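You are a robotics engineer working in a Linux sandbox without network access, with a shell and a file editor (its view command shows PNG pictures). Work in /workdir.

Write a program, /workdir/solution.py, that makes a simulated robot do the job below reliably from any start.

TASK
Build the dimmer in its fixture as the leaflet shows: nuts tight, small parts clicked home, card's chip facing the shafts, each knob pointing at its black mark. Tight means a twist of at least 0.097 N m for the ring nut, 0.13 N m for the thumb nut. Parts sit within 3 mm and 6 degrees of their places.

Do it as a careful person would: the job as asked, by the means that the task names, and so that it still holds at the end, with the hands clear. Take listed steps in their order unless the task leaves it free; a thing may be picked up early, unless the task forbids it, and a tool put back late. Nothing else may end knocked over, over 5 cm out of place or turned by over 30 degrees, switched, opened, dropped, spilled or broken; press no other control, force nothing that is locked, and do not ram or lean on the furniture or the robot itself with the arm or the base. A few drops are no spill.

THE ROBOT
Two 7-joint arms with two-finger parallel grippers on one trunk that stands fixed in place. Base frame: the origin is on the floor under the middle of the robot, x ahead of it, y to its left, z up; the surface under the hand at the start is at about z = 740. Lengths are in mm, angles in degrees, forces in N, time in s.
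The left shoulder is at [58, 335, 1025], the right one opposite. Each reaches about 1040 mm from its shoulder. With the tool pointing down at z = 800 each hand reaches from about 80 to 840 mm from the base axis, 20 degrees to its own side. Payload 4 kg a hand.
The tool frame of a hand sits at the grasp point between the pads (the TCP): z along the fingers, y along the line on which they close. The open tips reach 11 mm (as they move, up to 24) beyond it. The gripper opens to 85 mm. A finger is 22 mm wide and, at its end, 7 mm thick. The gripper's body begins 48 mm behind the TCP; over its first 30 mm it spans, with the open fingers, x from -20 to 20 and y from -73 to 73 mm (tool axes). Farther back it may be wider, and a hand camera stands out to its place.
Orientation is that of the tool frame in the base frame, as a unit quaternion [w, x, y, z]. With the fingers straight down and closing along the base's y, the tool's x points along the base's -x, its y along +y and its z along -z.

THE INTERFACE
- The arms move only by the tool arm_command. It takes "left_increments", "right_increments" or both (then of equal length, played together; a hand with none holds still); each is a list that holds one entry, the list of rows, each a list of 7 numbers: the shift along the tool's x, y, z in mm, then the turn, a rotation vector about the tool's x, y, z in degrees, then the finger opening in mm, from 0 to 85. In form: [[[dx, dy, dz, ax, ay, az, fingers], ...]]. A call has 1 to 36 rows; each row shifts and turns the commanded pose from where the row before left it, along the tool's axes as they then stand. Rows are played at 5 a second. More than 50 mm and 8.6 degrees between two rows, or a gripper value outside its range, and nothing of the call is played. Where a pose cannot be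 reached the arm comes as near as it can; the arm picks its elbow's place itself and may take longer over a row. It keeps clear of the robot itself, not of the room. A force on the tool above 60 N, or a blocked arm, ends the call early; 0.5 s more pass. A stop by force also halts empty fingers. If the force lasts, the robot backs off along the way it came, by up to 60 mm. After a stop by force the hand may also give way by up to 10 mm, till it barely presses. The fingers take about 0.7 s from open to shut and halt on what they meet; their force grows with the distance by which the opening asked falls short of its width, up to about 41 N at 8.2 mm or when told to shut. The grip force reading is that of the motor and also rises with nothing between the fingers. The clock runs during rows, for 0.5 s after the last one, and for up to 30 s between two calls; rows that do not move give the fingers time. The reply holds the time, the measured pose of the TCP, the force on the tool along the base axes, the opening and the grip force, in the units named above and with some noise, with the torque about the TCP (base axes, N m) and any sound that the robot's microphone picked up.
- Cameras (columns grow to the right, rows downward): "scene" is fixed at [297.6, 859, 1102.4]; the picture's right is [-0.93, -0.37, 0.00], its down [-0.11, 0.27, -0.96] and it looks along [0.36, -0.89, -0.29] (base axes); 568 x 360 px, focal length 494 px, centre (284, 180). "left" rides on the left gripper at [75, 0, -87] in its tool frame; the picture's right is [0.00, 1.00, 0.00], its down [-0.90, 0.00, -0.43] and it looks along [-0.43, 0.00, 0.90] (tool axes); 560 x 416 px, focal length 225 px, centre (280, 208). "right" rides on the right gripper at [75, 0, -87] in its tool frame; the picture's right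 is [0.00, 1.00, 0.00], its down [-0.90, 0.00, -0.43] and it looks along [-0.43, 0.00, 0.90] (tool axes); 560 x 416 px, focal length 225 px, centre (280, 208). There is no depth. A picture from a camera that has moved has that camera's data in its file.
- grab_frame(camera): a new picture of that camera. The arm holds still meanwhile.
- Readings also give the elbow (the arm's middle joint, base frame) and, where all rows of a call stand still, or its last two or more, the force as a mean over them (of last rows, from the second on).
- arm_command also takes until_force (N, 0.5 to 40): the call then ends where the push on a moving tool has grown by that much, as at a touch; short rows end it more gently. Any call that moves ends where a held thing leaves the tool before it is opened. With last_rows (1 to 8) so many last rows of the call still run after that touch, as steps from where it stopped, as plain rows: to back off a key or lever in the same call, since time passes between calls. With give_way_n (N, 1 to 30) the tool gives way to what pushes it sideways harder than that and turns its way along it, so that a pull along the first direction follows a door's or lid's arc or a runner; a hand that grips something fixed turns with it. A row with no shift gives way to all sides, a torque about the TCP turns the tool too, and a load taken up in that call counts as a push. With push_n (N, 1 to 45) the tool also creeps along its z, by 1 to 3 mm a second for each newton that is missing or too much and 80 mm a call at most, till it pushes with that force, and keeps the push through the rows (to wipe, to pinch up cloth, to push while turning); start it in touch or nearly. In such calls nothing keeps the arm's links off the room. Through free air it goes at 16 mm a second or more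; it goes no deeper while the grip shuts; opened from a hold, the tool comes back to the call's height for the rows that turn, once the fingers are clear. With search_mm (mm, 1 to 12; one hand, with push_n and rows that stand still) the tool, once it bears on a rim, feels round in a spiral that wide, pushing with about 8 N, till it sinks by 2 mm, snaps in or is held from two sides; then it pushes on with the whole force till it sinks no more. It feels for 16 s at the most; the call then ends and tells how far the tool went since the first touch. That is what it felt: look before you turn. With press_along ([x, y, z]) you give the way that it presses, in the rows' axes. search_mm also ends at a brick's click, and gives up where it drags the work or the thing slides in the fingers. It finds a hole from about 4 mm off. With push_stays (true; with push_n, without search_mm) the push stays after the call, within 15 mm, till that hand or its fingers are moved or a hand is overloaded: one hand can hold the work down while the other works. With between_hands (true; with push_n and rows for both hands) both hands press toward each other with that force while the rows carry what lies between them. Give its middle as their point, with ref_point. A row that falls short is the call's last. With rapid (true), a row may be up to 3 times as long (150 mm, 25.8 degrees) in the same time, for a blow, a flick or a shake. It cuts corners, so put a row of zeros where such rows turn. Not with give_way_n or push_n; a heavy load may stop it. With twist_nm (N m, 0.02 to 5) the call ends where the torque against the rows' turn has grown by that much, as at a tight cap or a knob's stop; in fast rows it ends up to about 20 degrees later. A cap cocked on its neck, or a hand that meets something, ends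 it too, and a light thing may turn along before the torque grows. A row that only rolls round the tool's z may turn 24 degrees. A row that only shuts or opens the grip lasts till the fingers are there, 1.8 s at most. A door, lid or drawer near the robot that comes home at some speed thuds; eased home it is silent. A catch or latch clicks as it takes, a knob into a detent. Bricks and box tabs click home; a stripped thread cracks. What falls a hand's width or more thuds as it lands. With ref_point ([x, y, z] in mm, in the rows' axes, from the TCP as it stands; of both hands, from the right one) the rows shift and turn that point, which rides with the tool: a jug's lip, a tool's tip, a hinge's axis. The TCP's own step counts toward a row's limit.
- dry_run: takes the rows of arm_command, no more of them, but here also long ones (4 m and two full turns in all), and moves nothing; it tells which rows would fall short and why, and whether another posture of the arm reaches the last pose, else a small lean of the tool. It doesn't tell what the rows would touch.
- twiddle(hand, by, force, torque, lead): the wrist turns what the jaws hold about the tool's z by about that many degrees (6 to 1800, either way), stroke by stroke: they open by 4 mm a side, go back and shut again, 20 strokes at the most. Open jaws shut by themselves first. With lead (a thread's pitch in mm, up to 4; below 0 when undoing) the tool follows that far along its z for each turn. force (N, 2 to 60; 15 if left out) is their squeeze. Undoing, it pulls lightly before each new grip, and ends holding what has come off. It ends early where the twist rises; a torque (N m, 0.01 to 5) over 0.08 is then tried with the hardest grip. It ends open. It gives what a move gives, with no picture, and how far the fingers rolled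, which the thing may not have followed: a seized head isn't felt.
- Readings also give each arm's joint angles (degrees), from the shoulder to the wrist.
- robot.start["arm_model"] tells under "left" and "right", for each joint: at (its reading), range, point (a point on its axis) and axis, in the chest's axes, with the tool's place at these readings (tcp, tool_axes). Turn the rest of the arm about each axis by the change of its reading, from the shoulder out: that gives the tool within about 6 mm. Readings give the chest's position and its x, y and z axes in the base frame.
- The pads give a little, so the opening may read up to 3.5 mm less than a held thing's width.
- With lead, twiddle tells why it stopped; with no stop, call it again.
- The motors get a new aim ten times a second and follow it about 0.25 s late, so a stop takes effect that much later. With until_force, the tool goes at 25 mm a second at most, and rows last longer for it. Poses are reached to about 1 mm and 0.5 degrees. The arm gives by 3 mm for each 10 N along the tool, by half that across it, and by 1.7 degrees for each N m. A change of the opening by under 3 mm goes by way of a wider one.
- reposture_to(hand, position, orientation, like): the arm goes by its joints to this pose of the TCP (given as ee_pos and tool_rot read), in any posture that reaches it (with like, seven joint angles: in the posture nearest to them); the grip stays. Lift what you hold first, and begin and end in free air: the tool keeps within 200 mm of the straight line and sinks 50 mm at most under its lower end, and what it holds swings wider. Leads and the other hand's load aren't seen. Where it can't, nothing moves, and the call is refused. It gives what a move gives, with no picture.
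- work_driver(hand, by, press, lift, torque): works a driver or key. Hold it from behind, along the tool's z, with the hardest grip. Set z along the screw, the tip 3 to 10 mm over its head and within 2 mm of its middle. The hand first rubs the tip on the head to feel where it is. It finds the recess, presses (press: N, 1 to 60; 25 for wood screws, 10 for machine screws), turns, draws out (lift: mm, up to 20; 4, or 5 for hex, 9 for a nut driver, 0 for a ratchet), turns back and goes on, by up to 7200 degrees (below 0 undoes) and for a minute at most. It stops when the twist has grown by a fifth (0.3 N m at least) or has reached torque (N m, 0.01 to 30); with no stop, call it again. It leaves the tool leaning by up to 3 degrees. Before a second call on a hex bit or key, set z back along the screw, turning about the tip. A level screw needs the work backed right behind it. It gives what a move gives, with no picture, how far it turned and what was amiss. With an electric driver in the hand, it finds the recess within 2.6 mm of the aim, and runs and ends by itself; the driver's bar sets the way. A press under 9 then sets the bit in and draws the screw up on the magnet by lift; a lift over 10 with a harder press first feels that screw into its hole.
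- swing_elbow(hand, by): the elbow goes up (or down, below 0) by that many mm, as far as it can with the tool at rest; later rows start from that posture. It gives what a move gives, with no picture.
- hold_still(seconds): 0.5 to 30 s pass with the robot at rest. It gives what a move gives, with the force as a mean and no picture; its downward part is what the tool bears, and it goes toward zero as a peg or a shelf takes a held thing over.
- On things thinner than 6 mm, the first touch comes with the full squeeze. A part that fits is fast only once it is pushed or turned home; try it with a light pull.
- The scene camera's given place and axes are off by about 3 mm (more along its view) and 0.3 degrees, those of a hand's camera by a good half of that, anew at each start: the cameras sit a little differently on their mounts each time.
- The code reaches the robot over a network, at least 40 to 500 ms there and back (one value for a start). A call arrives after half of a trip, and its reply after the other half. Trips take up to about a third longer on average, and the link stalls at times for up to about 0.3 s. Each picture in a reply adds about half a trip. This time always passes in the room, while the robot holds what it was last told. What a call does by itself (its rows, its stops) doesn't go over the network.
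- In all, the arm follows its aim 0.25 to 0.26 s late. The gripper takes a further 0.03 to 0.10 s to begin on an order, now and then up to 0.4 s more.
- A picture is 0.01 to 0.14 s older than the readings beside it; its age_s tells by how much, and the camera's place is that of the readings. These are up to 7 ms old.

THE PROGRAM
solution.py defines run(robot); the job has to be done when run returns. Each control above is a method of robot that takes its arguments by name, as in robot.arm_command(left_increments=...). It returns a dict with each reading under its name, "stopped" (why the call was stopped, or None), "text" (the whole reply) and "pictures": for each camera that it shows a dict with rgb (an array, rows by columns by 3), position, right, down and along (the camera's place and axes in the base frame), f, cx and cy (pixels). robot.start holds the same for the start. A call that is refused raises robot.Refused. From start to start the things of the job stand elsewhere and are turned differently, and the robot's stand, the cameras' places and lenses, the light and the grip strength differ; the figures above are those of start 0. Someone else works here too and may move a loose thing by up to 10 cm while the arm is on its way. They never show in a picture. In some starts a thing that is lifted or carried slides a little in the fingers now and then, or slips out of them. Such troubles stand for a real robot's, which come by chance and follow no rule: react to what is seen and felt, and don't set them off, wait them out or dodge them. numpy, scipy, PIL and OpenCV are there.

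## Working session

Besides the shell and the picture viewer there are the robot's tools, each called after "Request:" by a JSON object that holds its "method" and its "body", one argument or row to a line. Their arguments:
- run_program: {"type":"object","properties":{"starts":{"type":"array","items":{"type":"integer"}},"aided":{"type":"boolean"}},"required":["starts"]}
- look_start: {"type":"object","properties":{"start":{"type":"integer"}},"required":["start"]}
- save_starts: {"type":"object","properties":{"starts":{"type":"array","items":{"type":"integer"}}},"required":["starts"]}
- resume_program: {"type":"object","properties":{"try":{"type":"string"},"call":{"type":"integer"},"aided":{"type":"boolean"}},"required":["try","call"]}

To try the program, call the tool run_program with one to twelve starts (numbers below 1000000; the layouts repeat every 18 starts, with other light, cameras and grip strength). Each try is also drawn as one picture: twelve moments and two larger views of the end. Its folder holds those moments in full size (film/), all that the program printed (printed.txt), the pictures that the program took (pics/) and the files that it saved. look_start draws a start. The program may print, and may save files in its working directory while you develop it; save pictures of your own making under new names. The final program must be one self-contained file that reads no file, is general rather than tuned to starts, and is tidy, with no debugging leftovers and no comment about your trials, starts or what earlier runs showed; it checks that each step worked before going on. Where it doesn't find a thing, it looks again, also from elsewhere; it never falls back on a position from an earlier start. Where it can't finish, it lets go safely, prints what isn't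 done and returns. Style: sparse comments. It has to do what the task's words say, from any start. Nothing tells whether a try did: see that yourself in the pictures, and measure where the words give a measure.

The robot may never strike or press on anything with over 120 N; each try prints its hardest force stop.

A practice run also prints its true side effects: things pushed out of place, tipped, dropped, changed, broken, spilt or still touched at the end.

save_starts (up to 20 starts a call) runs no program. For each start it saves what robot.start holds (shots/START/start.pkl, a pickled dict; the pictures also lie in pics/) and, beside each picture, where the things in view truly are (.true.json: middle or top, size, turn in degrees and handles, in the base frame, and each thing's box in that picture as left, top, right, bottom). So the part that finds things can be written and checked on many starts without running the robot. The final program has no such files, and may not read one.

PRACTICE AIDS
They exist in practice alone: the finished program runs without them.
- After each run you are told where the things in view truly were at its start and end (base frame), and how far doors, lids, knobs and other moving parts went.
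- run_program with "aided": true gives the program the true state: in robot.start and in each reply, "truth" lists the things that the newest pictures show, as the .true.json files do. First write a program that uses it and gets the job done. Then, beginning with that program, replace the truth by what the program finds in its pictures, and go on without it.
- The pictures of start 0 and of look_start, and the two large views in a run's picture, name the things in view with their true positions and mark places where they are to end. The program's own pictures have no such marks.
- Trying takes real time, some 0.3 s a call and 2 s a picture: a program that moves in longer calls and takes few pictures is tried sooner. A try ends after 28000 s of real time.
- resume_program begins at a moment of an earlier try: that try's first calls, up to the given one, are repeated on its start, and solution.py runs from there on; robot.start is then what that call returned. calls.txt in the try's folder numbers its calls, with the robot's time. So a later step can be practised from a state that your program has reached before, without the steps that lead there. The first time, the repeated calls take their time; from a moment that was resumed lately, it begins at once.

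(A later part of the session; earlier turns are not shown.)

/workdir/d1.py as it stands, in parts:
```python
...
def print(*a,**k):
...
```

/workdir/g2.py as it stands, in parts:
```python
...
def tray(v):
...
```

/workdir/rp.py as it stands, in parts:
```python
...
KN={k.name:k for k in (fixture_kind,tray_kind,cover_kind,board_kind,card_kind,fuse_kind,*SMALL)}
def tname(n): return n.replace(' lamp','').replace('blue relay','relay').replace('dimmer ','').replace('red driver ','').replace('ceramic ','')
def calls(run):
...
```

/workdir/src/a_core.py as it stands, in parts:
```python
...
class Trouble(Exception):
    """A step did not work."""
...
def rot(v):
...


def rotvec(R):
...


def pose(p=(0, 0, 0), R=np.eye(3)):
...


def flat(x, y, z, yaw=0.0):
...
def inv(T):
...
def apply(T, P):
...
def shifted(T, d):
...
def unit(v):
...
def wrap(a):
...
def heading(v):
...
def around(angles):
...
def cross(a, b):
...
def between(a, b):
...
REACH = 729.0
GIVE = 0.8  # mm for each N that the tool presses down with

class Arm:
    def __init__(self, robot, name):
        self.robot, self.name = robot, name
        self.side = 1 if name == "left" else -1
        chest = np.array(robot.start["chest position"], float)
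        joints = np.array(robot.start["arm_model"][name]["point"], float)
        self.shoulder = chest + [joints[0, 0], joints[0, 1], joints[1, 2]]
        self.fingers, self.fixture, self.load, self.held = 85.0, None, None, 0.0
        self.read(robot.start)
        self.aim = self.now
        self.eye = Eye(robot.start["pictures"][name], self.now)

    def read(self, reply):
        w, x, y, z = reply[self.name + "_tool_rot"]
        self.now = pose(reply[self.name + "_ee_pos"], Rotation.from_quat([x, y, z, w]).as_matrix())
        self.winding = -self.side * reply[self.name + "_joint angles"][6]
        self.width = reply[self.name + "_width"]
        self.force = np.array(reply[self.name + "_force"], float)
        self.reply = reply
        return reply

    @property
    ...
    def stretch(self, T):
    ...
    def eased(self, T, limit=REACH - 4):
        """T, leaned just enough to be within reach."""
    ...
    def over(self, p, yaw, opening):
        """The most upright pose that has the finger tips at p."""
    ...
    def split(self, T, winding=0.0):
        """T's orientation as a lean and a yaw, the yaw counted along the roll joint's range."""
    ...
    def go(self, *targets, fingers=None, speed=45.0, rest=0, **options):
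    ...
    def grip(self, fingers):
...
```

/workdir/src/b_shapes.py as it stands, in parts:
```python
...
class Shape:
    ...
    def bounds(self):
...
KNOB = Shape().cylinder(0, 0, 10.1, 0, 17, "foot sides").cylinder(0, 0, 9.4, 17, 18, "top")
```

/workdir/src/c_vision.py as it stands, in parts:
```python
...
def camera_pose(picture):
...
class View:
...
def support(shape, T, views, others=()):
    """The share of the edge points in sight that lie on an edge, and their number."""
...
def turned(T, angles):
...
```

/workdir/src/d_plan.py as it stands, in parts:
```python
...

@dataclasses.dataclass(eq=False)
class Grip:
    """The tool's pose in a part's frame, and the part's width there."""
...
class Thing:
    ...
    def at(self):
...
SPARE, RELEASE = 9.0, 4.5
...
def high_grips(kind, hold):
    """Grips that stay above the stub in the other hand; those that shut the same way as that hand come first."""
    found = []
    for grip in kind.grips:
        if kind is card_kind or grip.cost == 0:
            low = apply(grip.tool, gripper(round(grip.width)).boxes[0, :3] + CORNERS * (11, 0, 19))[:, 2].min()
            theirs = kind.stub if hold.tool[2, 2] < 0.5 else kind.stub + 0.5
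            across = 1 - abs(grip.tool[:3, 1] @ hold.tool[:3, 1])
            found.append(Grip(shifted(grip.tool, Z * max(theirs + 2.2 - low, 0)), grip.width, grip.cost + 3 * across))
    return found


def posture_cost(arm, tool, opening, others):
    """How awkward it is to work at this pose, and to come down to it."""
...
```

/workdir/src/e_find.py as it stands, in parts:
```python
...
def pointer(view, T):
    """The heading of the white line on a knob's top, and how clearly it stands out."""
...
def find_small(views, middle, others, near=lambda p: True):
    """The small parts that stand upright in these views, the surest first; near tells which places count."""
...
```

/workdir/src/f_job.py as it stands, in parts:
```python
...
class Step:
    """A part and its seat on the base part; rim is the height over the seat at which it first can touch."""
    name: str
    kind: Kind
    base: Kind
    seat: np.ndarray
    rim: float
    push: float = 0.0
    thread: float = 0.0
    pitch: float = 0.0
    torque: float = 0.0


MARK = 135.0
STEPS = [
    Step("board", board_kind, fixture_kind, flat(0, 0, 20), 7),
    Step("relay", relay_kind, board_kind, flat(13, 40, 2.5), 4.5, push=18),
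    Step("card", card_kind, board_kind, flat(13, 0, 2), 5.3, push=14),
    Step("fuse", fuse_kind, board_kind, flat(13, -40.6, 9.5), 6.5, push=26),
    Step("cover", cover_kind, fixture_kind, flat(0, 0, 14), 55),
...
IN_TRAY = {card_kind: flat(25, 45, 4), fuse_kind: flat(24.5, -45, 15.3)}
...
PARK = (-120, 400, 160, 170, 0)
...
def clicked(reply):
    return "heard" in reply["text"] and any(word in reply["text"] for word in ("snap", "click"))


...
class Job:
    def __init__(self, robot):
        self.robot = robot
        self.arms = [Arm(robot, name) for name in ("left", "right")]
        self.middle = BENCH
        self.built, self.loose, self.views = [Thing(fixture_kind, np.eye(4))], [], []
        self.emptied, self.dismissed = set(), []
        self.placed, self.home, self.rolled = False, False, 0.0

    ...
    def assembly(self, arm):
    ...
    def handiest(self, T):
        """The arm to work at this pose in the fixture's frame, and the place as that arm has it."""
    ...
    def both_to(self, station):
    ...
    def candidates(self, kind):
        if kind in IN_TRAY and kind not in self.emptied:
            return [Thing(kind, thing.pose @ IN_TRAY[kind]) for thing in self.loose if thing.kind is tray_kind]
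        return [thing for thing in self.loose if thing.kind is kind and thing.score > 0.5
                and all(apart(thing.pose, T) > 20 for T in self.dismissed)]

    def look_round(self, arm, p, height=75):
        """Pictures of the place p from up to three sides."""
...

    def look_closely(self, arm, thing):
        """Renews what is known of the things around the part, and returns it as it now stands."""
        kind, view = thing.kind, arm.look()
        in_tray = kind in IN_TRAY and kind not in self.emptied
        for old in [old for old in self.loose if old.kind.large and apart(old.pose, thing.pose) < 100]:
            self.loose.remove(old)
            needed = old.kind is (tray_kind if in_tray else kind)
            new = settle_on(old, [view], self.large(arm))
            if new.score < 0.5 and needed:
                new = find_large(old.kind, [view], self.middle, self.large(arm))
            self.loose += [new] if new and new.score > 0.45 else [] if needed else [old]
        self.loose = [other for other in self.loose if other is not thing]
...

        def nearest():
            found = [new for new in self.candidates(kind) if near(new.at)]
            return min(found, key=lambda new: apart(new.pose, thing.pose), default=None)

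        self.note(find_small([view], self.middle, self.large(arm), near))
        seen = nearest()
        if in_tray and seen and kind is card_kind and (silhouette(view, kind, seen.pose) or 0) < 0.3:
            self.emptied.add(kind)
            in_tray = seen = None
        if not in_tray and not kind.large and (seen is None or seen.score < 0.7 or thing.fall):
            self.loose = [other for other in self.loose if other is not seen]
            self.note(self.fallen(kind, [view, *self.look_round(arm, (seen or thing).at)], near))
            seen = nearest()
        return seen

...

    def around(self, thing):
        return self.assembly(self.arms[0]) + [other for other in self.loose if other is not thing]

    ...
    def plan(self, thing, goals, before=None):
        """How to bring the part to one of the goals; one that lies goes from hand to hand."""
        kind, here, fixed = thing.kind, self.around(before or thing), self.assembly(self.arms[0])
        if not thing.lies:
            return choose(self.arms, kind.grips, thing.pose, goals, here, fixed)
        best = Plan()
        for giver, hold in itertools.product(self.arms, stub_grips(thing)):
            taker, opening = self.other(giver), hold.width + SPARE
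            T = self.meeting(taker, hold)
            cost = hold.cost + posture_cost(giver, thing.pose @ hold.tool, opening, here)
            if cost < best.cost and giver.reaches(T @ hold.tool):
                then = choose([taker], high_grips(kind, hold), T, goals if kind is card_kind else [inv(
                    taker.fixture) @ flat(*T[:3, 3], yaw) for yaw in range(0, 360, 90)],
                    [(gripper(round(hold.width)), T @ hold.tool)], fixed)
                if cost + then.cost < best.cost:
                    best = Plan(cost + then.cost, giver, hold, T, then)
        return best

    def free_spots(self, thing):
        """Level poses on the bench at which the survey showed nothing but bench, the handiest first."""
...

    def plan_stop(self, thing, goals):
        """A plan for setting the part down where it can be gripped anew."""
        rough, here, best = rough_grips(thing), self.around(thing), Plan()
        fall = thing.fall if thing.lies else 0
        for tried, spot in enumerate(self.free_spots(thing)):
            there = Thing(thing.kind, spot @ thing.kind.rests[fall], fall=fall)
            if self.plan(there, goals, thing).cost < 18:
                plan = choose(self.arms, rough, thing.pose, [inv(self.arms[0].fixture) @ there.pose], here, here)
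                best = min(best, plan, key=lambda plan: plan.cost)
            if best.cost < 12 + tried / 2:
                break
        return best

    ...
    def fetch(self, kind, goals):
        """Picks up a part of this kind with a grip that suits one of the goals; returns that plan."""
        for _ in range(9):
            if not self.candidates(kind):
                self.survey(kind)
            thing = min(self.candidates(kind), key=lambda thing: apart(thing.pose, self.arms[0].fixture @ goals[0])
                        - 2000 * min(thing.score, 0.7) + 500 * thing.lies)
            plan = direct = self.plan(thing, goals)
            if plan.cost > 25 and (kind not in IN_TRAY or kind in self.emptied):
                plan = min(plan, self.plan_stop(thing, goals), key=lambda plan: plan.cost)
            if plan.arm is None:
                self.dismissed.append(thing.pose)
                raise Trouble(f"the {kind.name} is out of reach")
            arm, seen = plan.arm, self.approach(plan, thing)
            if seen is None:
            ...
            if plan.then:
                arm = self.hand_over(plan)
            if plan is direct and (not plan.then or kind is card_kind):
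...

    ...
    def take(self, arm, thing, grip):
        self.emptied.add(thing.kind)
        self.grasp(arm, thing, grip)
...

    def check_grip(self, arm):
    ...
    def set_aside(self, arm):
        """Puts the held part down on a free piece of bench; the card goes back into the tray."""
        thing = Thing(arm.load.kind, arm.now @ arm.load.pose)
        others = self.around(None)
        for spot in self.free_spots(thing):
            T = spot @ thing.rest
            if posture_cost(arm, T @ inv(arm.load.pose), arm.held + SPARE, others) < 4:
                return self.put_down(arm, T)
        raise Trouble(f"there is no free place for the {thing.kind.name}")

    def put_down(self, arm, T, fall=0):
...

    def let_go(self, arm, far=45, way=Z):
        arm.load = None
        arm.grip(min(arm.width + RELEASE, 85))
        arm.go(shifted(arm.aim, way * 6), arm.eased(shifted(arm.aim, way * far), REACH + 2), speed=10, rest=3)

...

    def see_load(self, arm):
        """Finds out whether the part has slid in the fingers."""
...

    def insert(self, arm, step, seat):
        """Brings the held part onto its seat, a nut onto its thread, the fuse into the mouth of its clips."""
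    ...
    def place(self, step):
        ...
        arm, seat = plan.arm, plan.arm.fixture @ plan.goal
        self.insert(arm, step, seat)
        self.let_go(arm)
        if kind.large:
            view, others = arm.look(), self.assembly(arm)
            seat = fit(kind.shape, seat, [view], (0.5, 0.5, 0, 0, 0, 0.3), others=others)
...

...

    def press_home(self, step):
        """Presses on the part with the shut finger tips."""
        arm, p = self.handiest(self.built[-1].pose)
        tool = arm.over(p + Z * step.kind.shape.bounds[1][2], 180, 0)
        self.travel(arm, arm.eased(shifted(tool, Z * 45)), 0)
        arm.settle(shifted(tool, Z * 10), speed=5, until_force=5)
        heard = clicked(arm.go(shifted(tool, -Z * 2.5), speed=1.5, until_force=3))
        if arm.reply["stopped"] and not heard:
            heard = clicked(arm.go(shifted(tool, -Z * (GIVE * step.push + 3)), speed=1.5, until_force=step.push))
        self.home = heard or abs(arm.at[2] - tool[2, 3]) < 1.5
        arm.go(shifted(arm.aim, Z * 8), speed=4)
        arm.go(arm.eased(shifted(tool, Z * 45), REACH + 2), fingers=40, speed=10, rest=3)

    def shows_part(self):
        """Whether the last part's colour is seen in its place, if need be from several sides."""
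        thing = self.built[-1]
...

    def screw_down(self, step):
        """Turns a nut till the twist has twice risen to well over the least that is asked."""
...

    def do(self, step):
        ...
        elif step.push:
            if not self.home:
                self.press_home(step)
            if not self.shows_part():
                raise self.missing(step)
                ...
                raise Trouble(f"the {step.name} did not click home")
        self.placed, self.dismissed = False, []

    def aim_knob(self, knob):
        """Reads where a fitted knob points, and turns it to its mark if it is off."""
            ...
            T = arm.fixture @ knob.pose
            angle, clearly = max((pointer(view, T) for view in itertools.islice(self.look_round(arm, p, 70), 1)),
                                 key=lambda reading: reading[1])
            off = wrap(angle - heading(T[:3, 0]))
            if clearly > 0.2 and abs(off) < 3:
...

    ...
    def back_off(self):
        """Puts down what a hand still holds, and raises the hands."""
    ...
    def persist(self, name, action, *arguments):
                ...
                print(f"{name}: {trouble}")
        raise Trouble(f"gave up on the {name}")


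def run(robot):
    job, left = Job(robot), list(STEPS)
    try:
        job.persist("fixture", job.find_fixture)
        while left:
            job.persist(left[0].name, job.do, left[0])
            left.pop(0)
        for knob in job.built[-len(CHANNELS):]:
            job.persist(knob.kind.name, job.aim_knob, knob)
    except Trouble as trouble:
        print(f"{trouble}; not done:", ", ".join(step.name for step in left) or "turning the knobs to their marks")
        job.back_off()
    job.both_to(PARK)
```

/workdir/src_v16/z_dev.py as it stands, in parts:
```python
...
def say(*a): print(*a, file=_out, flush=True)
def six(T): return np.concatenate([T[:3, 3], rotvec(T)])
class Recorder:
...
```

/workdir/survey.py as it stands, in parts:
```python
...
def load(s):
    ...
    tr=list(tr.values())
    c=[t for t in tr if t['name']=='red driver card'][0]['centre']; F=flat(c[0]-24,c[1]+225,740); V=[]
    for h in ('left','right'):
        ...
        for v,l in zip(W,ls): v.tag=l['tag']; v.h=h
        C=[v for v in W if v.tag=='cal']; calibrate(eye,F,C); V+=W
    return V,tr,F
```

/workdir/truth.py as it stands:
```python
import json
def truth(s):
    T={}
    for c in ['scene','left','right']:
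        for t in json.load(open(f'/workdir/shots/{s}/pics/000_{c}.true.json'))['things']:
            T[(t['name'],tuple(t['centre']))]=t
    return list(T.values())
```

```bash
cd /workdir && cat lg.sh raw.sh; for s in 2 7; do echo == $s; awk '/==== fuse/,/==== cover/' runs/016_start$s/out.txt | cut -c1-230 | tail -16; done
```

```text
#!/bin/bash
# lg.sh RUN [pattern]
grep -h -E "^>>|^Trace|^  File|Error" /workdir/runs/$1/out.txt | grep -E "${2:-.}" | sed -e 's/^>> //' -e 's/  */ /g' -e 's/\[ /[/g' -e 's/ \]/]/g' | cut -c1-${3:-220}
#!/bin/bash
# raw.sh RUN FROM TO [width]
sed -n "/$2/,/$3/p" /workdir/runs/$1/out.txt | sed -e 's/press_along=\[[^]]*\]//' -e 's/  */ /g' -e 's/, / /g' -e 's/\[ /[/g' -e 's/it sank and bears again or is held from two sides/sank/' -e 's/tool went since the first touch://' -e 's/until_force/uf/' -e 's/ gra camera=[a-z]*//' | grep -v "^>> survey" | cut -c1-${4:-170}
== 2
   #116 arm r13 t=286.3 [668.9, -374.9, 821.3] F[-0.7, 0.6, -0.6] w56.5 g0.0
   #117 gra camera=right pic41
>> hover right fuse 0.4s [-0.34 -0.16 -0.    0.02] s=1.00 TRUE d=[-0.  -5.3 -1.3] yaw=-4 tilt=28
>> take right fuse [ 665.02 -375.73  755.29] w=32 cost=3.0 lean=15 yaw=180 stretch=692
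   #118 arm r6 t=288.8 [670.7, -376.0, 787.8] F[-0.1, 0.2, -1.2] w41.3 g0.0
   #119 arm r5 until_force=5 t=290.5 [667.8, -375.7, 779.9] F[0.2, -1.2, 1.4] w41.8 g0.7
   #120 arm r2 t=291.9 [670.5, -387.7, 788.7] F[1.6, -13.2, 11.1] w6.9 g20.6
>> !! fuse: the fingers closed to 6.9 mm on the fuse
   #121 gra camera=left pic42
   #122 gra camera=right pic43
   #123 arm r2 t=294.4 [670.6, -387.7, 789.0] F[1.0, 0.4, 0.5] w12.1 g0.0
   #124 arm r6 t=296.3 [666.9, -375.9, 808.9] F[-0.5, -0.7, 0.1] w12.1 g0.0
   #125 gra camera=left pic44
   #126 gra camera=right pic45
>> !! SKIPPED fuse
>> ==== cover t= 296.3 call 126 22:13:07 cpu=34
== 7
   #83 gra camera=right pic25
>> taken 31.9 38.7  TRUE d=[-0.5 -0.1 -0.3] yaw=0 tilt=9
   #84 arm r3 t=172.8 [664.8, -275.8, 789.7] F[0.1, 1.2, 0.2] w31.9 g38.8
   #85 arm r16 t=176.6 [652.6, -0.7, 845.8] F[-0.9, 0.2, -0.2] w31.9 g38.2
   #86 arm r12 until_force=5 t=179.6 [654.2, -0.1, 804.8] F[0.1, 0.9, 0.4] w31.9 g38.4
   #87 gra camera=right pic26
>> inhand [0. 0. 0.] [-0.  0.  0.] sup 0.00 0  TRUE d=[-0.7  0.7  0.4] yaw=0 tilt=9
   #88 arm r5 t=181.3 [653.7, -1.4, 799.4] F[0.3, 0.4, -0.2] w31.9 g39.2
   #89 arm r8 until_force=4 t=183.3 [653.0, -1.0, 794.1] F[-1.9, 0.2, -0.4] w31.9 g38.7 STOP row 7: force [line]
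   #90 arm r12 push_n=26 press_along=[0.0019999900000500005, -3.999980000100001e-06, 0.9999980000100004] t=186.2 [653.2, -0.7, 790.4] F[-13.4, -6.0, 25.4] w31.9 g38.5 | heard: snap
>> press fuse True [-0.29  0.44 -0.86] 5s
   #91 arm r2 t=188.3 [653.1, -2.8, 790.2] F[-0.6, -3.5, 0.0] w36.3 g0.0
   #92 arm r8 t=190.4 [655.0, -1.4, 817.2] F[0.0, -0.2, 0.4] w36.8 g0.0 | heard: pop
   #93 gra camera=right pic27
>> check [0. 0. 0.] sup 0.00 0  TRUE d=[-0.5  1.1 -0.2] yaw=0 tilt=8 
>> ==== cover t= 190.4 call 93 22:11:56 cpu=14
```

```bash
cd /workdir && grep -n "pop" runs/016_start*/out.txt runs/015*/out.txt | cut -c1-200; for s in 1 2 3 4 5 6 8 9 10 11 16; do echo == $s; awk '/==== fuse/,/==== cover/' runs/016_start$s/out.txt | sed -e 's/press_along=\[[^]]*\]//' | grep -A7 "inhand" | grep -v "gra " | cut -c1-150 | sed -n 3,8p; done
```

```text
runs/016_start1/out.txt:121:   #91 arm r8 t=202.9 [655.7, -50.6, 834.7] F[0.3, 0.4, 0.0] w37.0 g0.0 | heard: pop
runs/016_start11/out.txt:145:   #111 arm r8 t=243.5 [701.9, -0.5, 835.7] F[0.3, 0.3, 0.7] w36.8 g0.0 | heard: pop
runs/016_start3/out.txt:128:   #98 arm r8 t=201.9 [751.8, -48.4, 814.3] F[0.5, -0.6, 0.3] w37.2 g0.0 | heard: pop
runs/016_start5/out.txt:171:   #131 arm r8 t=291.5 [702.2, -50.0, 816.7] F[-0.3, -0.9, 0.3] w37.1 g0.0 | heard: pop
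runs/016_start7/out.txt:122:   #92 arm r8 t=190.4 [655.0, -1.4, 817.2] F[0.0, -0.2, 0.4] w36.8 g0.0 | heard: pop
runs/015_start0/out.txt:147:   #109 arm r8 t=239.4 [655.2, -47.5, 817.1] F[0.1, 0.1, 0.0] w36.4 g0.1 | heard: pop
== 1
   #88 arm r8 until_force=4 t=194.7 [655.4, -49.5, 795.5] F[-0.3, 1.0, 0.3] w32.2 g22.5 STOP row 6: force [line]
   #89 arm r3 push_n=26  search_mm=2.5 t=199.4 [655.4, -50.4, 790.5] F[-1.0, -0.9, 0.5] w32.2 g22.1 STOP row 3: it sank and bears again, or is held fr
>> press fuse True [-1.02 -1.15 -1.24] 7s
   #90 arm r2 t=200.7 [655.5, -52.9, 790.0] F[-1.6, -3.3, -0.4] w36.4 g0.1
   #91 arm r8 t=202.9 [655.7, -50.6, 834.7] F[0.3, 0.4, 0.0] w37.0 g0.0 | heard: pop
== 2
== 3
   #93 arm r4 t=191.4 [751.0, -48.7, 800.0] F[-0.4, -0.4, -0.5] w32.1 g23.7
   #94 arm r4 t=192.8 [751.0, -48.6, 800.1] F[0.0, -0.1, 0.0] w32.1 g24.3
   #95 arm r8 until_force=4 t=194.7 [750.6, -49.8, 795.4] F[-0.3, 0.6, 0.9] w32.1 g24.2 STOP row 7: force [line]
   #96 arm r12 push_n=26  t=197.7 [751.5, -50.1, 790.9] F[-12.8, -6.1, 24.5] w32.1 g23.6 | heard: snap
>> press fuse True [ 0.02 -0.66 -1.21] 5s
   #97 arm r2 t=199.7 [751.2, -52.7, 790.4] F[-1.1, -2.9, 0.9] w36.5 g0.0
== 4
   #88 arm r4 t=182.0 [703.7, -50.2, 798.8] F[-0.2, -0.9, 0.2] w31.9 g26.3
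   #89 arm r4 t=183.4 [704.0, -50.8, 799.7] F[0.5, 0.8, 0.7] w31.9 g25.8
   #90 arm r8 until_force=4 t=185.3 [703.7, -50.6, 794.3] F[-0.1, 0.2, 0.3] w31.9 g25.9 STOP row 7: force [line]
   #91 arm r12 push_n=26  t=188.2 [703.7, -50.9, 790.4] F[-13.9, -6.9, 25.8] w31.9 g25.6 | heard: snap
>> press fuse True [-0.79  0.19 -0.76] 5s
   #92 arm r2 t=190.2 [703.6, -52.7, 790.0] F[-2.5, -2.0, -0.5] w36.5 g0.2
== 5
   #126 arm r4 t=280.9 [703.5, -50.0, 799.4] F[-0.5, -0.6, 0.9] w31.9 g37.8
   #127 arm r4 t=282.3 [703.4, -49.9, 799.4] F[0.0, 0.0, 1.2] w31.9 g37.7
   #128 arm r8 until_force=4 t=284.3 [702.6, -50.4, 794.7] F[-0.1, -0.7, 0.6] w31.9 g38.0 STOP row 7: force [line]
   #129 arm r12 push_n=26  t=287.3 [703.1, -50.5, 790.4] F[-11.3, -6.4, 25.7] w31.9 g37.3 | heard: snap
>> press fuse True [ 0.52 -0.67 -0.63] 5s
   #130 arm r2 t=289.3 [702.9, -52.7, 790.1] F[-0.6, -2.3, 0.7] w36.4 g0.0
== 6
   #91 arm r4 t=228.7 [703.7, -100.8, 798.9] F[-0.6, -0.1, 0.9] w31.9 g44.9
   #92 arm r4 t=230.4 [703.7, -100.7, 798.9] F[0.9, 0.5, -0.4] w31.9 g45.1
   #93 arm r7 until_force=4 t=232.4 [702.8, -101.0, 794.4] F[0.0, -0.4, -0.1] w31.9 g44.8 STOP row 6: force [line]
   #94 arm r12 push_n=26  t=235.7 [703.1, -101.0, 790.6] F[-11.6, -5.1, 25.6] w31.9 g44.9 | heard: snap
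>> press fuse True [-0.6  -0.65 -0.81] 5s
   #95 arm r2 t=238.1 [702.9, -102.5, 790.6] F[-0.9, -2.6, -1.3] w36.4 g0.1
== 8
   #94 arm r4 t=229.2 [654.8, 1.9, 800.8] F[0.1, -0.7, 0.4] w31.9 g33.9
   #95 arm r4 t=230.9 [654.9, 2.0, 799.8] F[-0.6, -0.1, 1.3] w31.9 g33.7
   #96 arm r7 until_force=4 t=232.9 [656.3, 1.4, 797.8] F[1.0, 0.3, 1.2] w31.9 g33.9 STOP row 5: force [line]
   #97 arm r3 push_n=26  search_mm=2.5 t=238.8 [653.3, -2.8, 792.3] F[0.1, -0.2, 0.4] w31.9 g34.2 STOP row 3: it sank and bears again, or is held from
>> press fuse True [-1.14 -4.27  0.49] 8s
   #98 arm r2 t=240.4 [653.6, -3.6, 791.5] F[-0.2, -2.6, -0.1] w36.8 g0.0
== 9
== 10
== 11
   #108 arm r8 until_force=4 t=233.4 [702.6, -0.0, 795.2] F[-0.7, 0.0, 0.9] w31.8 g41.0 STOP row 5: force [line]
   #109 arm r3 push_n=26  search_mm=2.5 t=240.1 [701.5, -0.8, 790.8] F[-0.7, -0.1, 0.2] w31.8 g40.4 STOP row 3: it sank and bears again, or is held fr
>> press fuse True [-1.25 -0.83 -0.53] 8s
   #110 arm r2 t=241.3 [701.6, -3.0, 789.9] F[-1.9, -2.2, 1.1] w36.4 g0.2
   #111 arm r8 t=243.5 [701.9, -0.5, 835.7] F[0.3, 0.3, 0.7] w36.8 g0.0 | heard: pop
== 16
```

```bash
cd /workdir && for s in 2 9 10 16; do echo == $s; awk '/==== fuse/,/==== cover/' runs/016_start$s/out.txt | sed -e 's/press_along=\[[^]]*\]//' | grep -v "gra \|survey" | cut -c1-170 | head -12; done
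```

```text
== 2
>> ==== fuse t= 241.5 call 96 22:11:58 cpu=26
   #97 arm r20 t=246.6 [667.7, -373.7, 822.8] F[0.0, 0.5, -0.5] w56.3 g0.0
>> hover right fuse 0.5s [-0.28 -0.58 -0.    0.21] s=1.00 TRUE d=[-1.2  1.1 -0.3] yaw=-0 tilt=9
>> take right fuse [ 665.19 -376.08  755.29] w=32 cost=3.0 lean=15 yaw=180 stretch=693
   #99 arm r6 t=249.2 [669.3, -376.7, 787.6] F[-0.3, 0.7, 0.5] w41.2 g0.0
   #100 arm r5 until_force=5 t=250.9 [669.6, -377.8, 779.8] F[0.2, -0.3, -0.3] w41.2 g0.1
   #101 arm r4 until_force=5 t=252.3 [668.8, -377.1, 778.8] F[0.1, 1.0, -0.4] w41.2 g0.0
   #102 arm r2 t=253.8 [669.4, -377.2, 780.6] F[0.2, -0.2, 1.6] w0.0 g12.4 STOP row 2: the held thing left the tool [meas]
>> !! fuse: the fingers closed to 0.0 mm on the fuse
   #105 arm r2 t=255.6 [670.2, -376.9, 781.6] F[0.6, 1.5, 2.9] w5.6 g0.1
   #106 arm r6 t=257.4 [669.3, -377.9, 810.9] F[-0.9, -0.4, -0.3] w6.1 g0.1
>> ==== fuse t= 257.4 call 108 22:12:19 cpu=27
== 9
>> ==== fuse t= 202.8 call 88 22:11:34 cpu=22
   #89 arm r20 t=207.7 [620.4, -324.9, 821.2] F[0.4, -0.9, 0.3] w56.4 g0.1
>> hover right fuse 0.5s [-0.68  0.13 -0.   -0.26] s=1.00 TRUE d=[-1.3 -0.1  0.1] yaw=-0 tilt=9
>> take right fuse [ 615.27 -324.93  754.91] w=32 cost=4.0 lean=20 yaw=180 stretch=668
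   #91 arm r6 t=210.1 [620.0, -325.5, 787.3] F[0.2, 0.4, -0.8] w41.3 g0.1
   #92 arm r5 until_force=5 t=211.7 [620.4, -324.9, 781.0] F[-0.3, -0.2, -0.8] w41.3 g0.0
   #93 arm r2 t=213.1 [620.4, -325.1, 781.4] F[-0.1, -0.7, 1.2] w0.0 g24.3
>> !! fuse: the fingers closed to 0.0 mm on the fuse
   #96 arm r2 t=214.3 [620.8, -324.9, 781.5] F[1.4, 1.5, 2.4] w4.5 g0.1
   #97 arm r6 t=216.1 [619.6, -325.2, 811.2] F[0.9, 0.0, 0.1] w4.7 g0.0
>> ==== fuse t= 216.1 call 99 22:11:52 cpu=23
   #100 arm l30 r30 t=223.1
== 10
>> ==== fuse t= 228.3 call 91 22:11:25 cpu=20
   #92 arm l29 r29 t=236.5
   #95 arm l30 r30 t=244.9
   #98 arm l16 t=257.0 [520.0, 338.3, 899.7] F[0.6, -0.2, -0.1] w85.1 g0.0
   #99 arm r13 t=261.0 [668.2, -375.3, 822.9] F[-0.7, -0.7, 0.0] w56.3 g0.0
>> hover right fuse 0.5s [-0.34 -0.05 -0.   -0.07] s=1.00 TRUE d=[-0.9  0.4  0.1] yaw=0 tilt=9
>> take right fuse [ 664.88 -375.42  754.9 ] w=32 cost=3.0 lean=15 yaw=180 stretch=692
   #101 arm r6 t=264.3 [668.0, -376.1, 787.3] F[-0.6, 0.0, 0.3] w41.4 g0.2
   #102 arm r5 until_force=5 t=266.2 [668.0, -375.0, 779.4] F[0.0, -0.2, -0.2] w41.4 g0.0
   #103 arm r2 t=268.0 [668.3, -374.7, 779.6] F[0.3, 0.2, 0.7] w0.0 g20.7
>> !! fuse: the fingers closed to 0.0 mm on the fuse
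   #106 arm r2 t=270.9 [668.4, -374.8, 779.6] F[-0.5, 1.5, 2.2] w6.0 g0.0
== 16
>> ==== fuse t= 196.6 call 78 22:11:47 cpu=15
   #79 arm r20 t=202.3 [618.3, -375.9, 820.5] F[0.1, 0.1, -0.4] w56.4 g0.0
>> hover right fuse 0.4s [ 0.42 -0.2  -0.   -0.14] s=1.00 TRUE d=[ 0.3 -0.3 -0.3] yaw=0 tilt=9
>> take right fuse [ 613.74 -374.72  755.32] w=32 cost=3.0 lean=15 yaw=180 stretch=641
   #81 arm r6 t=205.4 [617.0, -374.4, 788.5] F[0.0, -1.1, 0.7] w41.2 g0.1
   #82 arm r5 until_force=5 t=207.3 [617.4, -374.4, 781.0] F[-0.9, -0.6, -0.3] w41.2 g0.0
   #83 arm r4 until_force=5 t=209.0 [617.5, -374.4, 781.1] F[0.1, 0.2, -0.2] w41.2 g0.1
   #84 arm r2 t=211.0 [618.0, -374.7, 781.9] F[0.0, -1.3, 2.5] w0.2 g14.2
>> !! fuse: the fingers closed to 0.2 mm on the fuse
   #87 arm r2 t=213.4 [617.7, -374.0, 782.4] F[0.2, -1.0, 2.5] w3.6 g0.1
   #88 arm r6 t=215.5 [617.5, -373.8, 810.6] F[0.3, 0.1, 1.4] w5.0 g0.0
>> ==== fuse t= 215.5 call 90 22:12:10 cpu=16
```

```bash
cd /workdir && python - <<'E'
def sub(p, old, new, n=1):
    s=open(p).read(); assert s.count(old)>=1, (p, old); assert n!=1 or s.count(old)==1,(p,old,s.count(old)); open(p,'w').write(s.replace(old,new))
F='src/f_job.py'
sub(F,'self.emptied, self.dismissed = set(), []','self.in_tray, self.dismissed = set(IN_TRAY), []',2)
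sub(F,'if kind in IN_TRAY and kind not in self.emptied:','if kind in self.in_tray:')
sub(F,'in_tray = kind in IN_TRAY and kind not in self.emptied','in_tray = kind in self.in_tray')
sub(F,'self.emptied.add(kind)','self.in_tray.discard(kind)')
sub(F,'(kind not in IN_TRAY or kind in self.emptied)','kind not in self.in_tray')
sub(F,'self.emptied.add(thing.kind)','self.in_tray.discard(thing.kind)')
sub(F,'def around(self, thing):','def obstacles(self, thing=None):')
sub(F,'self.around(None)','self.obstacles()')
sub(F,'self.around(thing)','self.obstacles(thing)')
sub(F,'''        kind, here, fixed = thing.kind, self.around(before or thing), self.assembly(self.arms[0])
''','''        kind, here = thing.kind, self.obstacles(before or thing)
        fixed = [part for part in self.assembly(self.arms[0]) if (kind, part.kind) != (fuse_kind, card_kind)]
''')
sub(F,'''        """Puts the held part down on a free piece of bench; the card goes back into the tray."""
        thing = Thing(arm.load.kind, arm.now @ arm.load.pose)
        others = self.obstacles()
        for spot in self.free_spots(thing):
            T = spot @ thing.rest
            if posture_cost(arm, T @ inv(arm.load.pose), arm.held + SPARE, others) < 4:
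                return self.put_down(arm, T)
        raise Trouble(f"there is no free place for the {thing.kind.name}")
''','''        """Puts the held part back into the tray, if it came from there, or on a free piece of bench."""
        kind, others = arm.load.kind, self.obstacles()
        thing = Thing(kind, arm.now @ arm.load.pose)
        slots = [T for tray in others if tray.kind is tray_kind and kind in IN_TRAY
                 for T in turned(tray.pose @ IN_TRAY[kind], (0, 180)[:360 // kind.period])]
        for T in itertools.chain(slots, (spot @ thing.rest for spot in self.free_spots(thing))):
            if posture_cost(arm, T @ inv(arm.load.pose), arm.held + SPARE, others) < 14:
                self.put_down(arm, T)
                self.in_tray |= {kind} if any(T is slot for slot in slots) else set()
                return
        raise Trouble(f"there is no free place for the {kind.name}")
''')
sub(F,'''    def let_go(self, arm, far=45, way=Z):
        arm.load = None
        arm.grip(min(arm.width + RELEASE, 85))
''','''    def let_go(self, arm, far=45, way=Z, aside=None):
        arm.load = None
        arm.grip(min(arm.width + RELEASE, 85))
        if aside is not None:
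            arm.go(shifted(arm.aim, aside), rest=2)
''')
sub(F,'''        self.insert(arm, step, seat)
        self.let_go(arm)
''','''        self.insert(arm, step, seat)
        # The back of a finger at the fuse's end would brush the card and pull it out.
        self.let_go(arm, aside=-Y * RELEASE / 2 if kind is fuse_kind else None)
''')
sub(F,'''    def press_home(self, step):
        """Presses on the part with the shut finger tips."""
        arm, p = self.handiest(self.built[-1].pose)
        tool = arm.over(p + Z * step.kind.shape.bounds[1][2], 180, 0)
''','''    def press_home(self, step):
        """Presses on the part with the shut finger tips, and tells whether it is home."""
        arm, p = self.handiest(self.built[STEPS.index(step) + 1].pose)
        tool = arm.over(p + Z * step.top, 180, 0)
''')
sub(F,'''        self.home = heard or abs(arm.at[2] - tool[2, 3]) < 1.5
        arm.go(shifted(arm.aim, Z * 8), speed=4)
        arm.go(arm.eased(shifted(tool, Z * 45), REACH + 2), fingers=40, speed=10, rest=3)
''','''        home = heard or abs(arm.at[2] - tool[2, 3]) < 1.5
        arm.go(shifted(arm.aim, Z * 8), speed=4)
        arm.go(arm.eased(shifted(tool, Z * 45), REACH + 2), speed=10, rest=3)
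        arm.grip(40)
        return home
''')
sub(F,'''    torque: float = 0.0

''','''    torque: float = 0.0

    @property
    def top(self):
        return self.kind.shape.bounds[1][2]

''')
sub(F,'''@dataclasses.dataclass
class Step:''','''@dataclasses.dataclass(eq=False)
class Step:''')
sub(F,'''            if not self.home:
                self.press_home(step)
            if not self.shows_part():''','''            self.home = self.home or self.press_home(step)
            if not self.shows_part():''')
sub(F,'''        self.placed, self.dismissed = False, []

''','''        self.mend(step)
        self.placed, self.dismissed = False, []

    def mend(self, step):
        """If something was heard to pop out of its catch, presses on the parts that lie open."""
        if any(arm.popped for arm in self.arms):
            done = STEPS[STEPS.index(step)::-1]
            for earlier in itertools.takewhile(lambda earlier: not earlier.kind.large, done):
                if earlier.push and not self.press_home(earlier):
                    raise Trouble(f"the {earlier.name} has come loose")
        for arm in self.arms:
            arm.popped = False

''')
sub(F,'''            angle, clearly = max((pointer(view, T) for view in itertools.islice(self.look_round(arm, p, 70), 1)),
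                                 key=lambda reading: reading[1])
''','''            angle, clearly = pointer(next(self.look_round(arm, p, 70)), T)
''')
sub(F,'''        raise Trouble(f"gave up on the {name}")
''','''        raise Trouble(f"gave up on the {name}")

    def withdraw(self):
        try:
            self.back_off()
            self.both_to(PARK)
        except (Trouble, self.robot.Refused) as trouble:
            print(f"withdrawing: {trouble}")
            for arm in self.arms:
                if arm.load:
                    arm.go(shifted(arm.aim, Z * (self.middle[2] - arm.at[2])), speed=4, until_force=3)
                self.let_go(arm, 60)
''')
sub(F,'''        job.back_off()
    job.both_to(PARK)
''','''    job.withdraw()
''')
A='src/a_core.py'
sub(A,'''        self.fingers, self.fixture, self.load, self.held = 85.0, None, None, 0.0
''','''        self.fingers, self.fixture, self.load, self.held, self.popped = 85.0, None, None, 0.0, False
''')
sub(A,'''        self.reply = reply
        return reply
''','''        self.popped |= heard(reply, "pop")
        self.reply = reply
        return reply
''')
sub(A,'''class Arm:
''','''def heard(reply, *sounds):
    lines = [line for line in reply.get("text", "").splitlines() if "heard" in line]
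    return any(sound in line for line in lines for sound in sounds)


class Arm:
''')
sub(F,'''    return "heard" in reply["text"] and any(word in reply["text"] for word in ("snap", "click"))
''','''    return heard(reply, "snap", "click")
''')
s=open(F).read()
s=s.replace('''        heard = clicked(arm.go(shifted(tool, -Z * 2.5), speed=1.5, until_force=3))
        if arm.reply["stopped"] and not heard:
            heard = clicked(arm.go(shifted(tool, -Z * (GIVE * step.push + 3)), speed=1.5, until_force=step.push))
        home = heard or abs(arm.at[2] - tool[2, 3]) < 1.5
''','''        home = clicked(arm.go(shifted(tool, -Z * 2.5), speed=1.5, until_force=3))
        if arm.reply["stopped"] and not home:
            home = clicked(arm.go(shifted(tool, -Z * (GIVE * step.push + 3)), speed=1.5, until_force=step.push))
        home = home or abs(arm.at[2] - tool[2, 3]) < 1.5
''')
open(F,'w').write(s)
sub('src/d_plan.py','''            theirs = kind.stub if hold.tool[2, 2] < 0.5 else kind.stub + 0.5
''','')
sub('src/d_plan.py','max(theirs + 2.2 - low, 0)','max(kind.stub + 2.4 - low, 0)')
E
grep -n "heard" runs/016_start7/out.txt | head -3 | cut -c1-200; python - <<'E'
import pickle
f=open('/workdir/runs/016_start7/calls.pkl','rb')
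n=0
while n<2:
    name,kw,r=pickle.load(f)
    if name=='twiddle' or (isinstance(r,dict) and 'pop' in r.get('text','')): print(name,[k for k in r if not k.startswith(('left','right'))],repr(r['text'][:300]),repr(r['text'][-200:])); n+=1
for s in range(18):
    st=pickle.load(open(f'/workdir/shots/{s}/start.pkl','rb')); print(s,st['left_ee_pos'],end='; ')
E
```

```text
72:   #57 arm l3 push_n=18 press_along=[3.999980000100001e-06, 0.003999980000100001, 0.9999920000400002] search_mm=2.5 t=126.3 [653.2, 80.2, 797.3] F[-0.4, 0.7, 0.4] w19.3 g39.2 STOP row 3: it sank an
96:   #74 arm r8 until_force=4 t=158.3 [651.7, 38.7, 797.8] F[1.1, 0.4, 0.5] w3.6 g34.3 STOP row 8: force [line] | heard: snap
119:   #90 arm r12 push_n=26 press_along=[0.0019999900000500005, -3.999980000100001e-06, 0.9999980000100004] t=186.2 [653.2, -0.7, 790.4] F[-13.4, -6.0, 25.4] w31.9 g38.5 | heard: snap
arm_command ['stopped', 'text', 't', 'chest position', 'chest axes', 'heard', 'truth', 'pictures'] 't: 190.4\nleft_ee_pos: [521.3, 438.9, 900.9]\nleft_tool_rot: [0.002, 0.996, -0.086, -0.002]\nleft_force: [-0.3, -0.2, 0.7]\nleft_mean force: [-0.13, 0.18, -0.05]\nleft_wrist_torque: [0.0, -0.02, 0.0]\nleft_width: 25.0\nleft_grasp_force: 0.0\nleft_joint angles: [-16.9, 30.9, -5.2, 93.3, 3.1, 56.1, 20.5]\nleft' " [394.8, -156.0, 1210.8]\nright joints allow a turn about the tool's z of: [160.0, -220.0]\nchest position: [-0.0, 0.2, 1024.8]\nchest axes: [[1.0, 0.0, 0.0], [0.0, 1.0, 0.0], [0.0, 0.0, 1.0]]\nheard: pop"
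twiddle ['stopped', 'text', 't', 'chest position', 'chest axes', 'fingers rolled', 'strokes', 'truth', 'pictures'] 't: 347.4\nleft_ee_pos: [639.5, 139.8, 816.3]\nleft_tool_rot: [0.005, -0.475, 0.88, 0.004]\nleft_force: [0.1, -0.4, 0.3]\nleft_mean force: [0.13, -0.1, 0.12]\nleft_wrist_torque: [-0.03, -0.02, -0.01]\nleft_width: 27.6\nleft_grasp_force: 0.0\nleft_joint angles: [6.6, 55.8, -26.0, 65.7, 24.6, 63.6, 89.8]\nleft_' ', -3.4, 96.0, 2.2, 55.1, 11.7]\nright_elbow: [262.1, -357.7, 1389.7]\nchest position: [-0.0, 0.2, 1024.8]\nchest axes: [[1.0, 0.0, 0.0], [0.0, 1.0, 0.0], [0.0, 0.0, 1.0]]\nfingers rolled: 900.0\nstrokes: 6'
0 [526.8, 242.2, 1015.7]; 1 [432.0, 157.5, 1065.4]; 2 [521.7, 151.5, 1026.2]; 3 [489.4, 236.3, 1033.3]; 4 [504.6, 201.8, 1012.1]; 5 [508.2, 192.6, 1049.0]; 6 [425.1, 632.6, 1044.0]; 7 [474.8, 264.2, 1067.3]; 8 [478.9, 256.8, 1081.9]; 9 [429.9, 162.4, 1075.6]; 10 [442.1, 126.4, 1050.9]; 11 [489.4, 236.1, 1051.0]; 12 [470.6, 271.4, 1080.8]; 13 [486.9, 241.4, 1034.9]; 14 [466.1, 279.4, 1067.6]; 15 [516.3, 169.4, 1030.0]; 16 [515.1, 173.5, 993.0]; 17 [498.4, 216.3, 1058.8]; 
```

```bash
cd /workdir && python - <<'E'
import pickle
f=open('/workdir/runs/016_start7/calls.pkl','rb')
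seen=set()
try:
  while 1:
    name,kw,r=pickle.load(f)
    if isinstance(r,dict) and 'heard' in r and repr(r['heard']) not in seen: seen.add(repr(r['heard'])); print(repr(r['heard']))
except EOFError: pass
E
python - <<'E'
def sub(p, old, new, n=1):
    s=open(p).read(); assert s.count(old)==n,(p,old,s.count(old)); open(p,'w').write(s.replace(old,new))
sub('/workdir/src/a_core.py','''    lines = [line for line in reply.get("text", "").splitlines() if "heard" in line]
    return any(sound in line for line in lines for sound in sounds)
''','''    return any(sound in str(reply.get("heard")) for sound in sounds)
''')
E
cat > d1.py <<'E'
import traceback as _tb
_STARTS=[[526.8,242.2,1015.7],[432.0,157.5,1065.4],[521.7,151.5,1026.2],[489.4,236.3,1033.3],[504.6,201.8,1012.1],[508.2,192.6,1049.0],[425.1,632.6,1044.0],[474.8,264.2,1067.3],[478.9,256.8,1081.9],[429.9,162.4,1075.6],[442.1,126.4,1050.9],[489.4,236.1,1051.0],[470.6,271.4,1080.8],[486.9,241.4,1034.9],[466.1,279.4,1067.6],[516.3,169.4,1030.0],[515.1,173.5,993.0],[498.4,216.3,1058.8]]
MODES={}
_mode={}
_truth=[None]
def _tname(n): return n.replace(' lamp','').replace('blue relay','relay').replace('dimmer ','').replace('red driver ','').replace('ceramic ','')
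def _cmp(kind,T):
    c=apply(T,(kind.shape.bounds[0]+kind.shape.bounds[1])/2)
    L=[t for t in _truth[0] or [] if _tname(t['name'])==kind.name]
    if not L: return ''
    t=min(L,key=lambda t:np.linalg.norm(c-t['centre']))
    y=wrap(t['yaw']+(-135 if kind.shape is KNOB else 90)-heading(T[:3,0]))
    return f" TRUE d={np.round(t['centre']-c,1)} yaw={y if kind.period or kind.shape is KNOB else 0:.0f} tilt={t.get('tilt')}"
def _wrap(cls,name,after=None,before=None):
    f=getattr(cls,name)
    def g(*a,**k):
        t0=_tm.process_time(); b=before(*a,**k) if before else None
        r=f(*a,**k)
        if after: after(r,b,_tm.process_time()-t0,*a,**k)
        return r
    setattr(cls,name,g)
def _look2(self):
    r=self.robot.grab_frame(camera=self.name); _truth[0]=r.get('truth'); picture=r['pictures'][self.name]
    self.eye.mounts = self.eye.mounts[-14:] + [inv(self.now) @ camera_pose(picture)]
    v=View(self.eye, picture, self.width); self.last=v
    _pk.dump(('meta',dict(arm=self.name,errors=self.eye.errors,mount=self.eye.mount,width=self.width,fixture=self.fixture,now=self.now,load=self.load and (self.load.kind.name,self.load.pose),
        built=[(t.kind.name,t.pose) for t in _job[0].built],loose=[(t.kind.name,t.pose,t.score) for t in _job[0].loose],caller=[f.name for f in _tb.extract_stack() if f.name not in ('g','_look2','<listcomp>','<genexpr>')][-3:]),None),self.robot.file); self.robot.file.flush()
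    return v
Arm.look=_look2
_job=[None]
def _th(t): return (t.kind.name,*map(int,t.at[:2]),int(t.score*100))+((f'fall{t.fall}',) if t.fall else ())
def _pl(p): return f'cost={p.cost:.1f}'+(f' {p.arm.name} w={p.grip.width:.1f} lean={between(p.grip.tool[:3,2],-Z):.0f}' if p.arm else ' NONE')+(' then '+_pl(p.then) if p.then else '')
_wrap(Job,'calibrate',lambda r,b,dt,j,a,T: say('>> cal',a.name,r,six(a.fixture),a.eye.errors))
_wrap(Job,'survey',lambda r,b,dt,j,w: say('>> survey',w.name,f'{dt:.0f}s',[_th(t) for t in j.loose]))
_wrap(Job,'fallen',lambda r,b,dt,j,k,v,n: say('>> fallen',k.name,f'{dt:.0f}s',[str(_th(t))+_cmp(k,t.pose) for t in r]))
_wrap(Job,'look_closely',lambda r,b,dt,j,a,t: say('>> hover',a.name,t.kind.name,f'{dt:.1f}s',None if r is None else f'{six(inv(t.pose)@r.pose)[[0,1,2,5]]} s={r.score:.2f} fall={r.fall}'+_cmp(t.kind,r.pose)))
_wrap(Job,'plan_stop',lambda r,b,dt,j,t,g: say('>> STOP plan',f'{dt:.0f}s',_pl(r),r.arm and six(r.goal)))
_wrap(Job,'approach',before=lambda j,p,t: say('>> plan',_th(t),_pl(p)))
_wrap(Job,'grasp',lambda r,b,dt,j,a,t,g,*w: say('>> grasp',a.name,t.kind.name,t.at,f'w={a.width} g={a.reply[a.name+"_grasp_force"]} yaw={a.split(t.pose@g.tool)[1]:.0f} stretch={a.stretch(t.pose@g.tool):.0f}'))
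_wrap(Job,'see_load',lambda r,b,dt,j,a: say('>> inhand',a.load.pose[:3,3]-b[:3,3],rotvec(a.load.pose@inv(b)),'sup %.2f %d'%support(a.load.kind.shape,a.last.tool@a.load.pose,[a.last]),_cmp(a.load.kind,a.last.tool@a.load.pose)),lambda j,a:a.load.pose.copy())
_wrap(Job,'insert',lambda r,b,dt,j,a,s,T: say('>> insert',s.name,j.home,(a.now@a.load.pose)[:3,3]-T[:3,3],f"{a.reply['t']-b:.0f}s"),lambda j,a,*x:a.reply['t'])
_wrap(Job,'press_home',lambda r,b,dt,j,s: say('>> press_home',s.name,r))
_wrap(Job,'shows_part',lambda r,b,dt,j: say('>> shows',r,_cmp(j.built[-1].kind,j.arms[0].fixture@j.built[-1].pose)))
_wrap(Job,'screw_down',lambda r,b,dt,j,s: say('>> screwed',s.name,j.rolled))
_wrap(Job,'hand_over',before=lambda j,p: say('>> HANDOVER',six(p.goal)))
_wrap(Job,'put_down',before=lambda j,a,T,*f: say('>> put_down',a.name,a.load.kind.name,six(T)))
_wrap(Job,'aim_knob',lambda r,b,dt,j,k: say('>> aimed',k.kind.name,_cmp(k.kind,j.arms[0].fixture@k.pose)))
_wrap(Job,'do',before=lambda j,s: say('>> ====',s.name,'t=',max(a.reply['t'] for a in j.arms),'call',j.robot.n,_tm.strftime('%H:%M:%S'),f'cpu={_tm.process_time():.0f}'))
_rng=np.random.default_rng(5)
def _drop(r,b,dt,j,a,t,g):
    d=_mode.get('drop',{})
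    key=[k for k in d if k in t.kind.name]
    if key:
        tilt,high=d.pop(key[0]); say('>> DROP',t.kind.name,tilt,high)
        tip=apply(a.aim,Z*20); ax=a.aim[:3,1]*np.sign(cross(a.aim[:3,1],-Z)@unit(tip-a.shoulder))
        T=pose(tip+Z*high,rot(ax*tilt))@pose(-tip)@a.aim
        a.go(shifted(a.aim,Z*high),T,speed=15,rest=2); a.grip(a.width+14); a.go(shifted(a.aim,Z*40),rest=3); a.go(pose(a.aim[:3,3],rot(-ax*tilt)@a.aim[:3,:3]),fingers=0,rest=4); j.check_grip(a)
_wrap(Job,'take',_drop)
_init=Job.__init__
def _init2(s,r): _init(s,r); _job[0]=s
Job.__init__=_init2
_print=print
def print(*a,**k):
    if 'file' in k: _print(*a,**k)
    else: _print(*a); _print('>> !!',*a,file=_out,flush=True)
_run=run
def run(robot):
    global _rng
    n=int(np.argmin(np.linalg.norm(np.array(_STARTS)-robot.start['left_ee_pos'],axis=1))); _mode.update(MODES.get(n,{})); say('>> layout',n,_mode)
    if 'skip' in _mode: STEPS[:]=[s for s in STEPS if not any(w in s.name for w in _mode['skip'])]
    if 'loose' in _mode: Job.screw_down=lambda j,s:None
    if 'misaim' in _mode:
        _place=Job.place
        def place(j,s):
            good=s.seat
            if s.kind.shape is KNOB: s.seat=good@flat(0,0,0,_mode['misaim'].pop())
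            try: _place(j,s)
            finally: s.seat=good
            if s.kind.shape is KNOB: j.built[-1].pose=j.built[1].pose@good
        Job.place=place
    try: _run(Recorder(robot))
    except Exception: say('>> CRASH',_tb.format_exc())
    say('>> END',_tm.strftime('%H:%M:%S'),f'cpu={_tm.process_time():.0f}')
E
cat > m18.py <<'E'
MODES={n:{'skip':('nut',)} for n in range(18)}
MODES[7]['misaim']=[0,-40,12,-7]
E
cat > t16.py <<'E'
from survey import *
KN={k.name:k for k in (fixture_kind,tray_kind,cover_kind,board_kind)}
for s in [int(a) for a in sys.argv[1:]] or (0,3,5,6,11):
    V,tr,F=load(s); V=[v for v in V if v.tag!='cal']
    class Rb: start=pickle.load(open(f'shots/{s}/start.pkl','rb'))
    job=Job(Rb); job.middle=F[:3,3]; job.views=V
    for a in job.arms: a.fixture=F
    known=[Thing(KN[n],T) for n,T in pickle.load(open(f'/tmp/known{s}.pkl','rb'))]
    job.loose=known[1:]+find_small(V,F[:3,3],known)
    for kind,goal in ((board_kind,flat(0,0,20)),(cover_kind,flat(0,0,14)),(relay_kind,flat(13,40,22.5))):
        if not job.candidates(kind): print(s,kind.name,'unseen'); continue
        th=job.candidates(kind)[0]; t0=time.time(); p=job.plan(th,[goal]); 
        if p.cost>25:
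            t1=time.time(); p=job.plan_stop(th,[goal])
            print(s,kind.name,six(th.pose),p.arm and (round(p.cost,1),p.arm.name,p.grip.tool[:3,3],between(p.grip.tool[:3,2],-Z),p.grip.tool[2,1],six(F@p.goal)),round(t1-t0,1),round(time.time()-t1,1))
E
ls /tmp/known*; timeout 550 python -u t16.py 0 1 3 4 5 6 11
```

```text
'snap'
'pop'
/tmp/known0.pkl
/tmp/known1.pkl
/tmp/known11.pkl
/tmp/known13.pkl
/tmp/known14.pkl
/tmp/known16.pkl
/tmp/known17.pkl
/tmp/known2.pkl
/tmp/known3.pkl
/tmp/known5.pkl
/tmp/known6.pkl
/tmp/known9.pklTraceback (most recent call last):
  File "/workdir/t16.py", line 9, in <module>
    job.loose=known[1:]+find_small(V,F[:3,3],known)
                        ~~~~~~~~~~^^^^^^^^^^^^^^^^^
  File "/workdir/src/e_find.py", line 193, in find_small
    for T in small_guesses(kind, view, middle, others):
             ~~~~~~~~~~~~~^^^^^^^^^^^^^^^^^^^^^^^^^^^^
  File "/workdir/src/e_find.py", line 126, in small_guesses
    signs.append((bore(kind), view.holes))
                  ~~~~^^^^^^
  File "/workdir/src/e_find.py", line 103, in bore
    return kind.bore * around(ALL_ROUND) + Z * kind.shape.bounds[1][2]
                              ^^^^^^^^^
NameError: name 'ALL_ROUND' is not defined
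```

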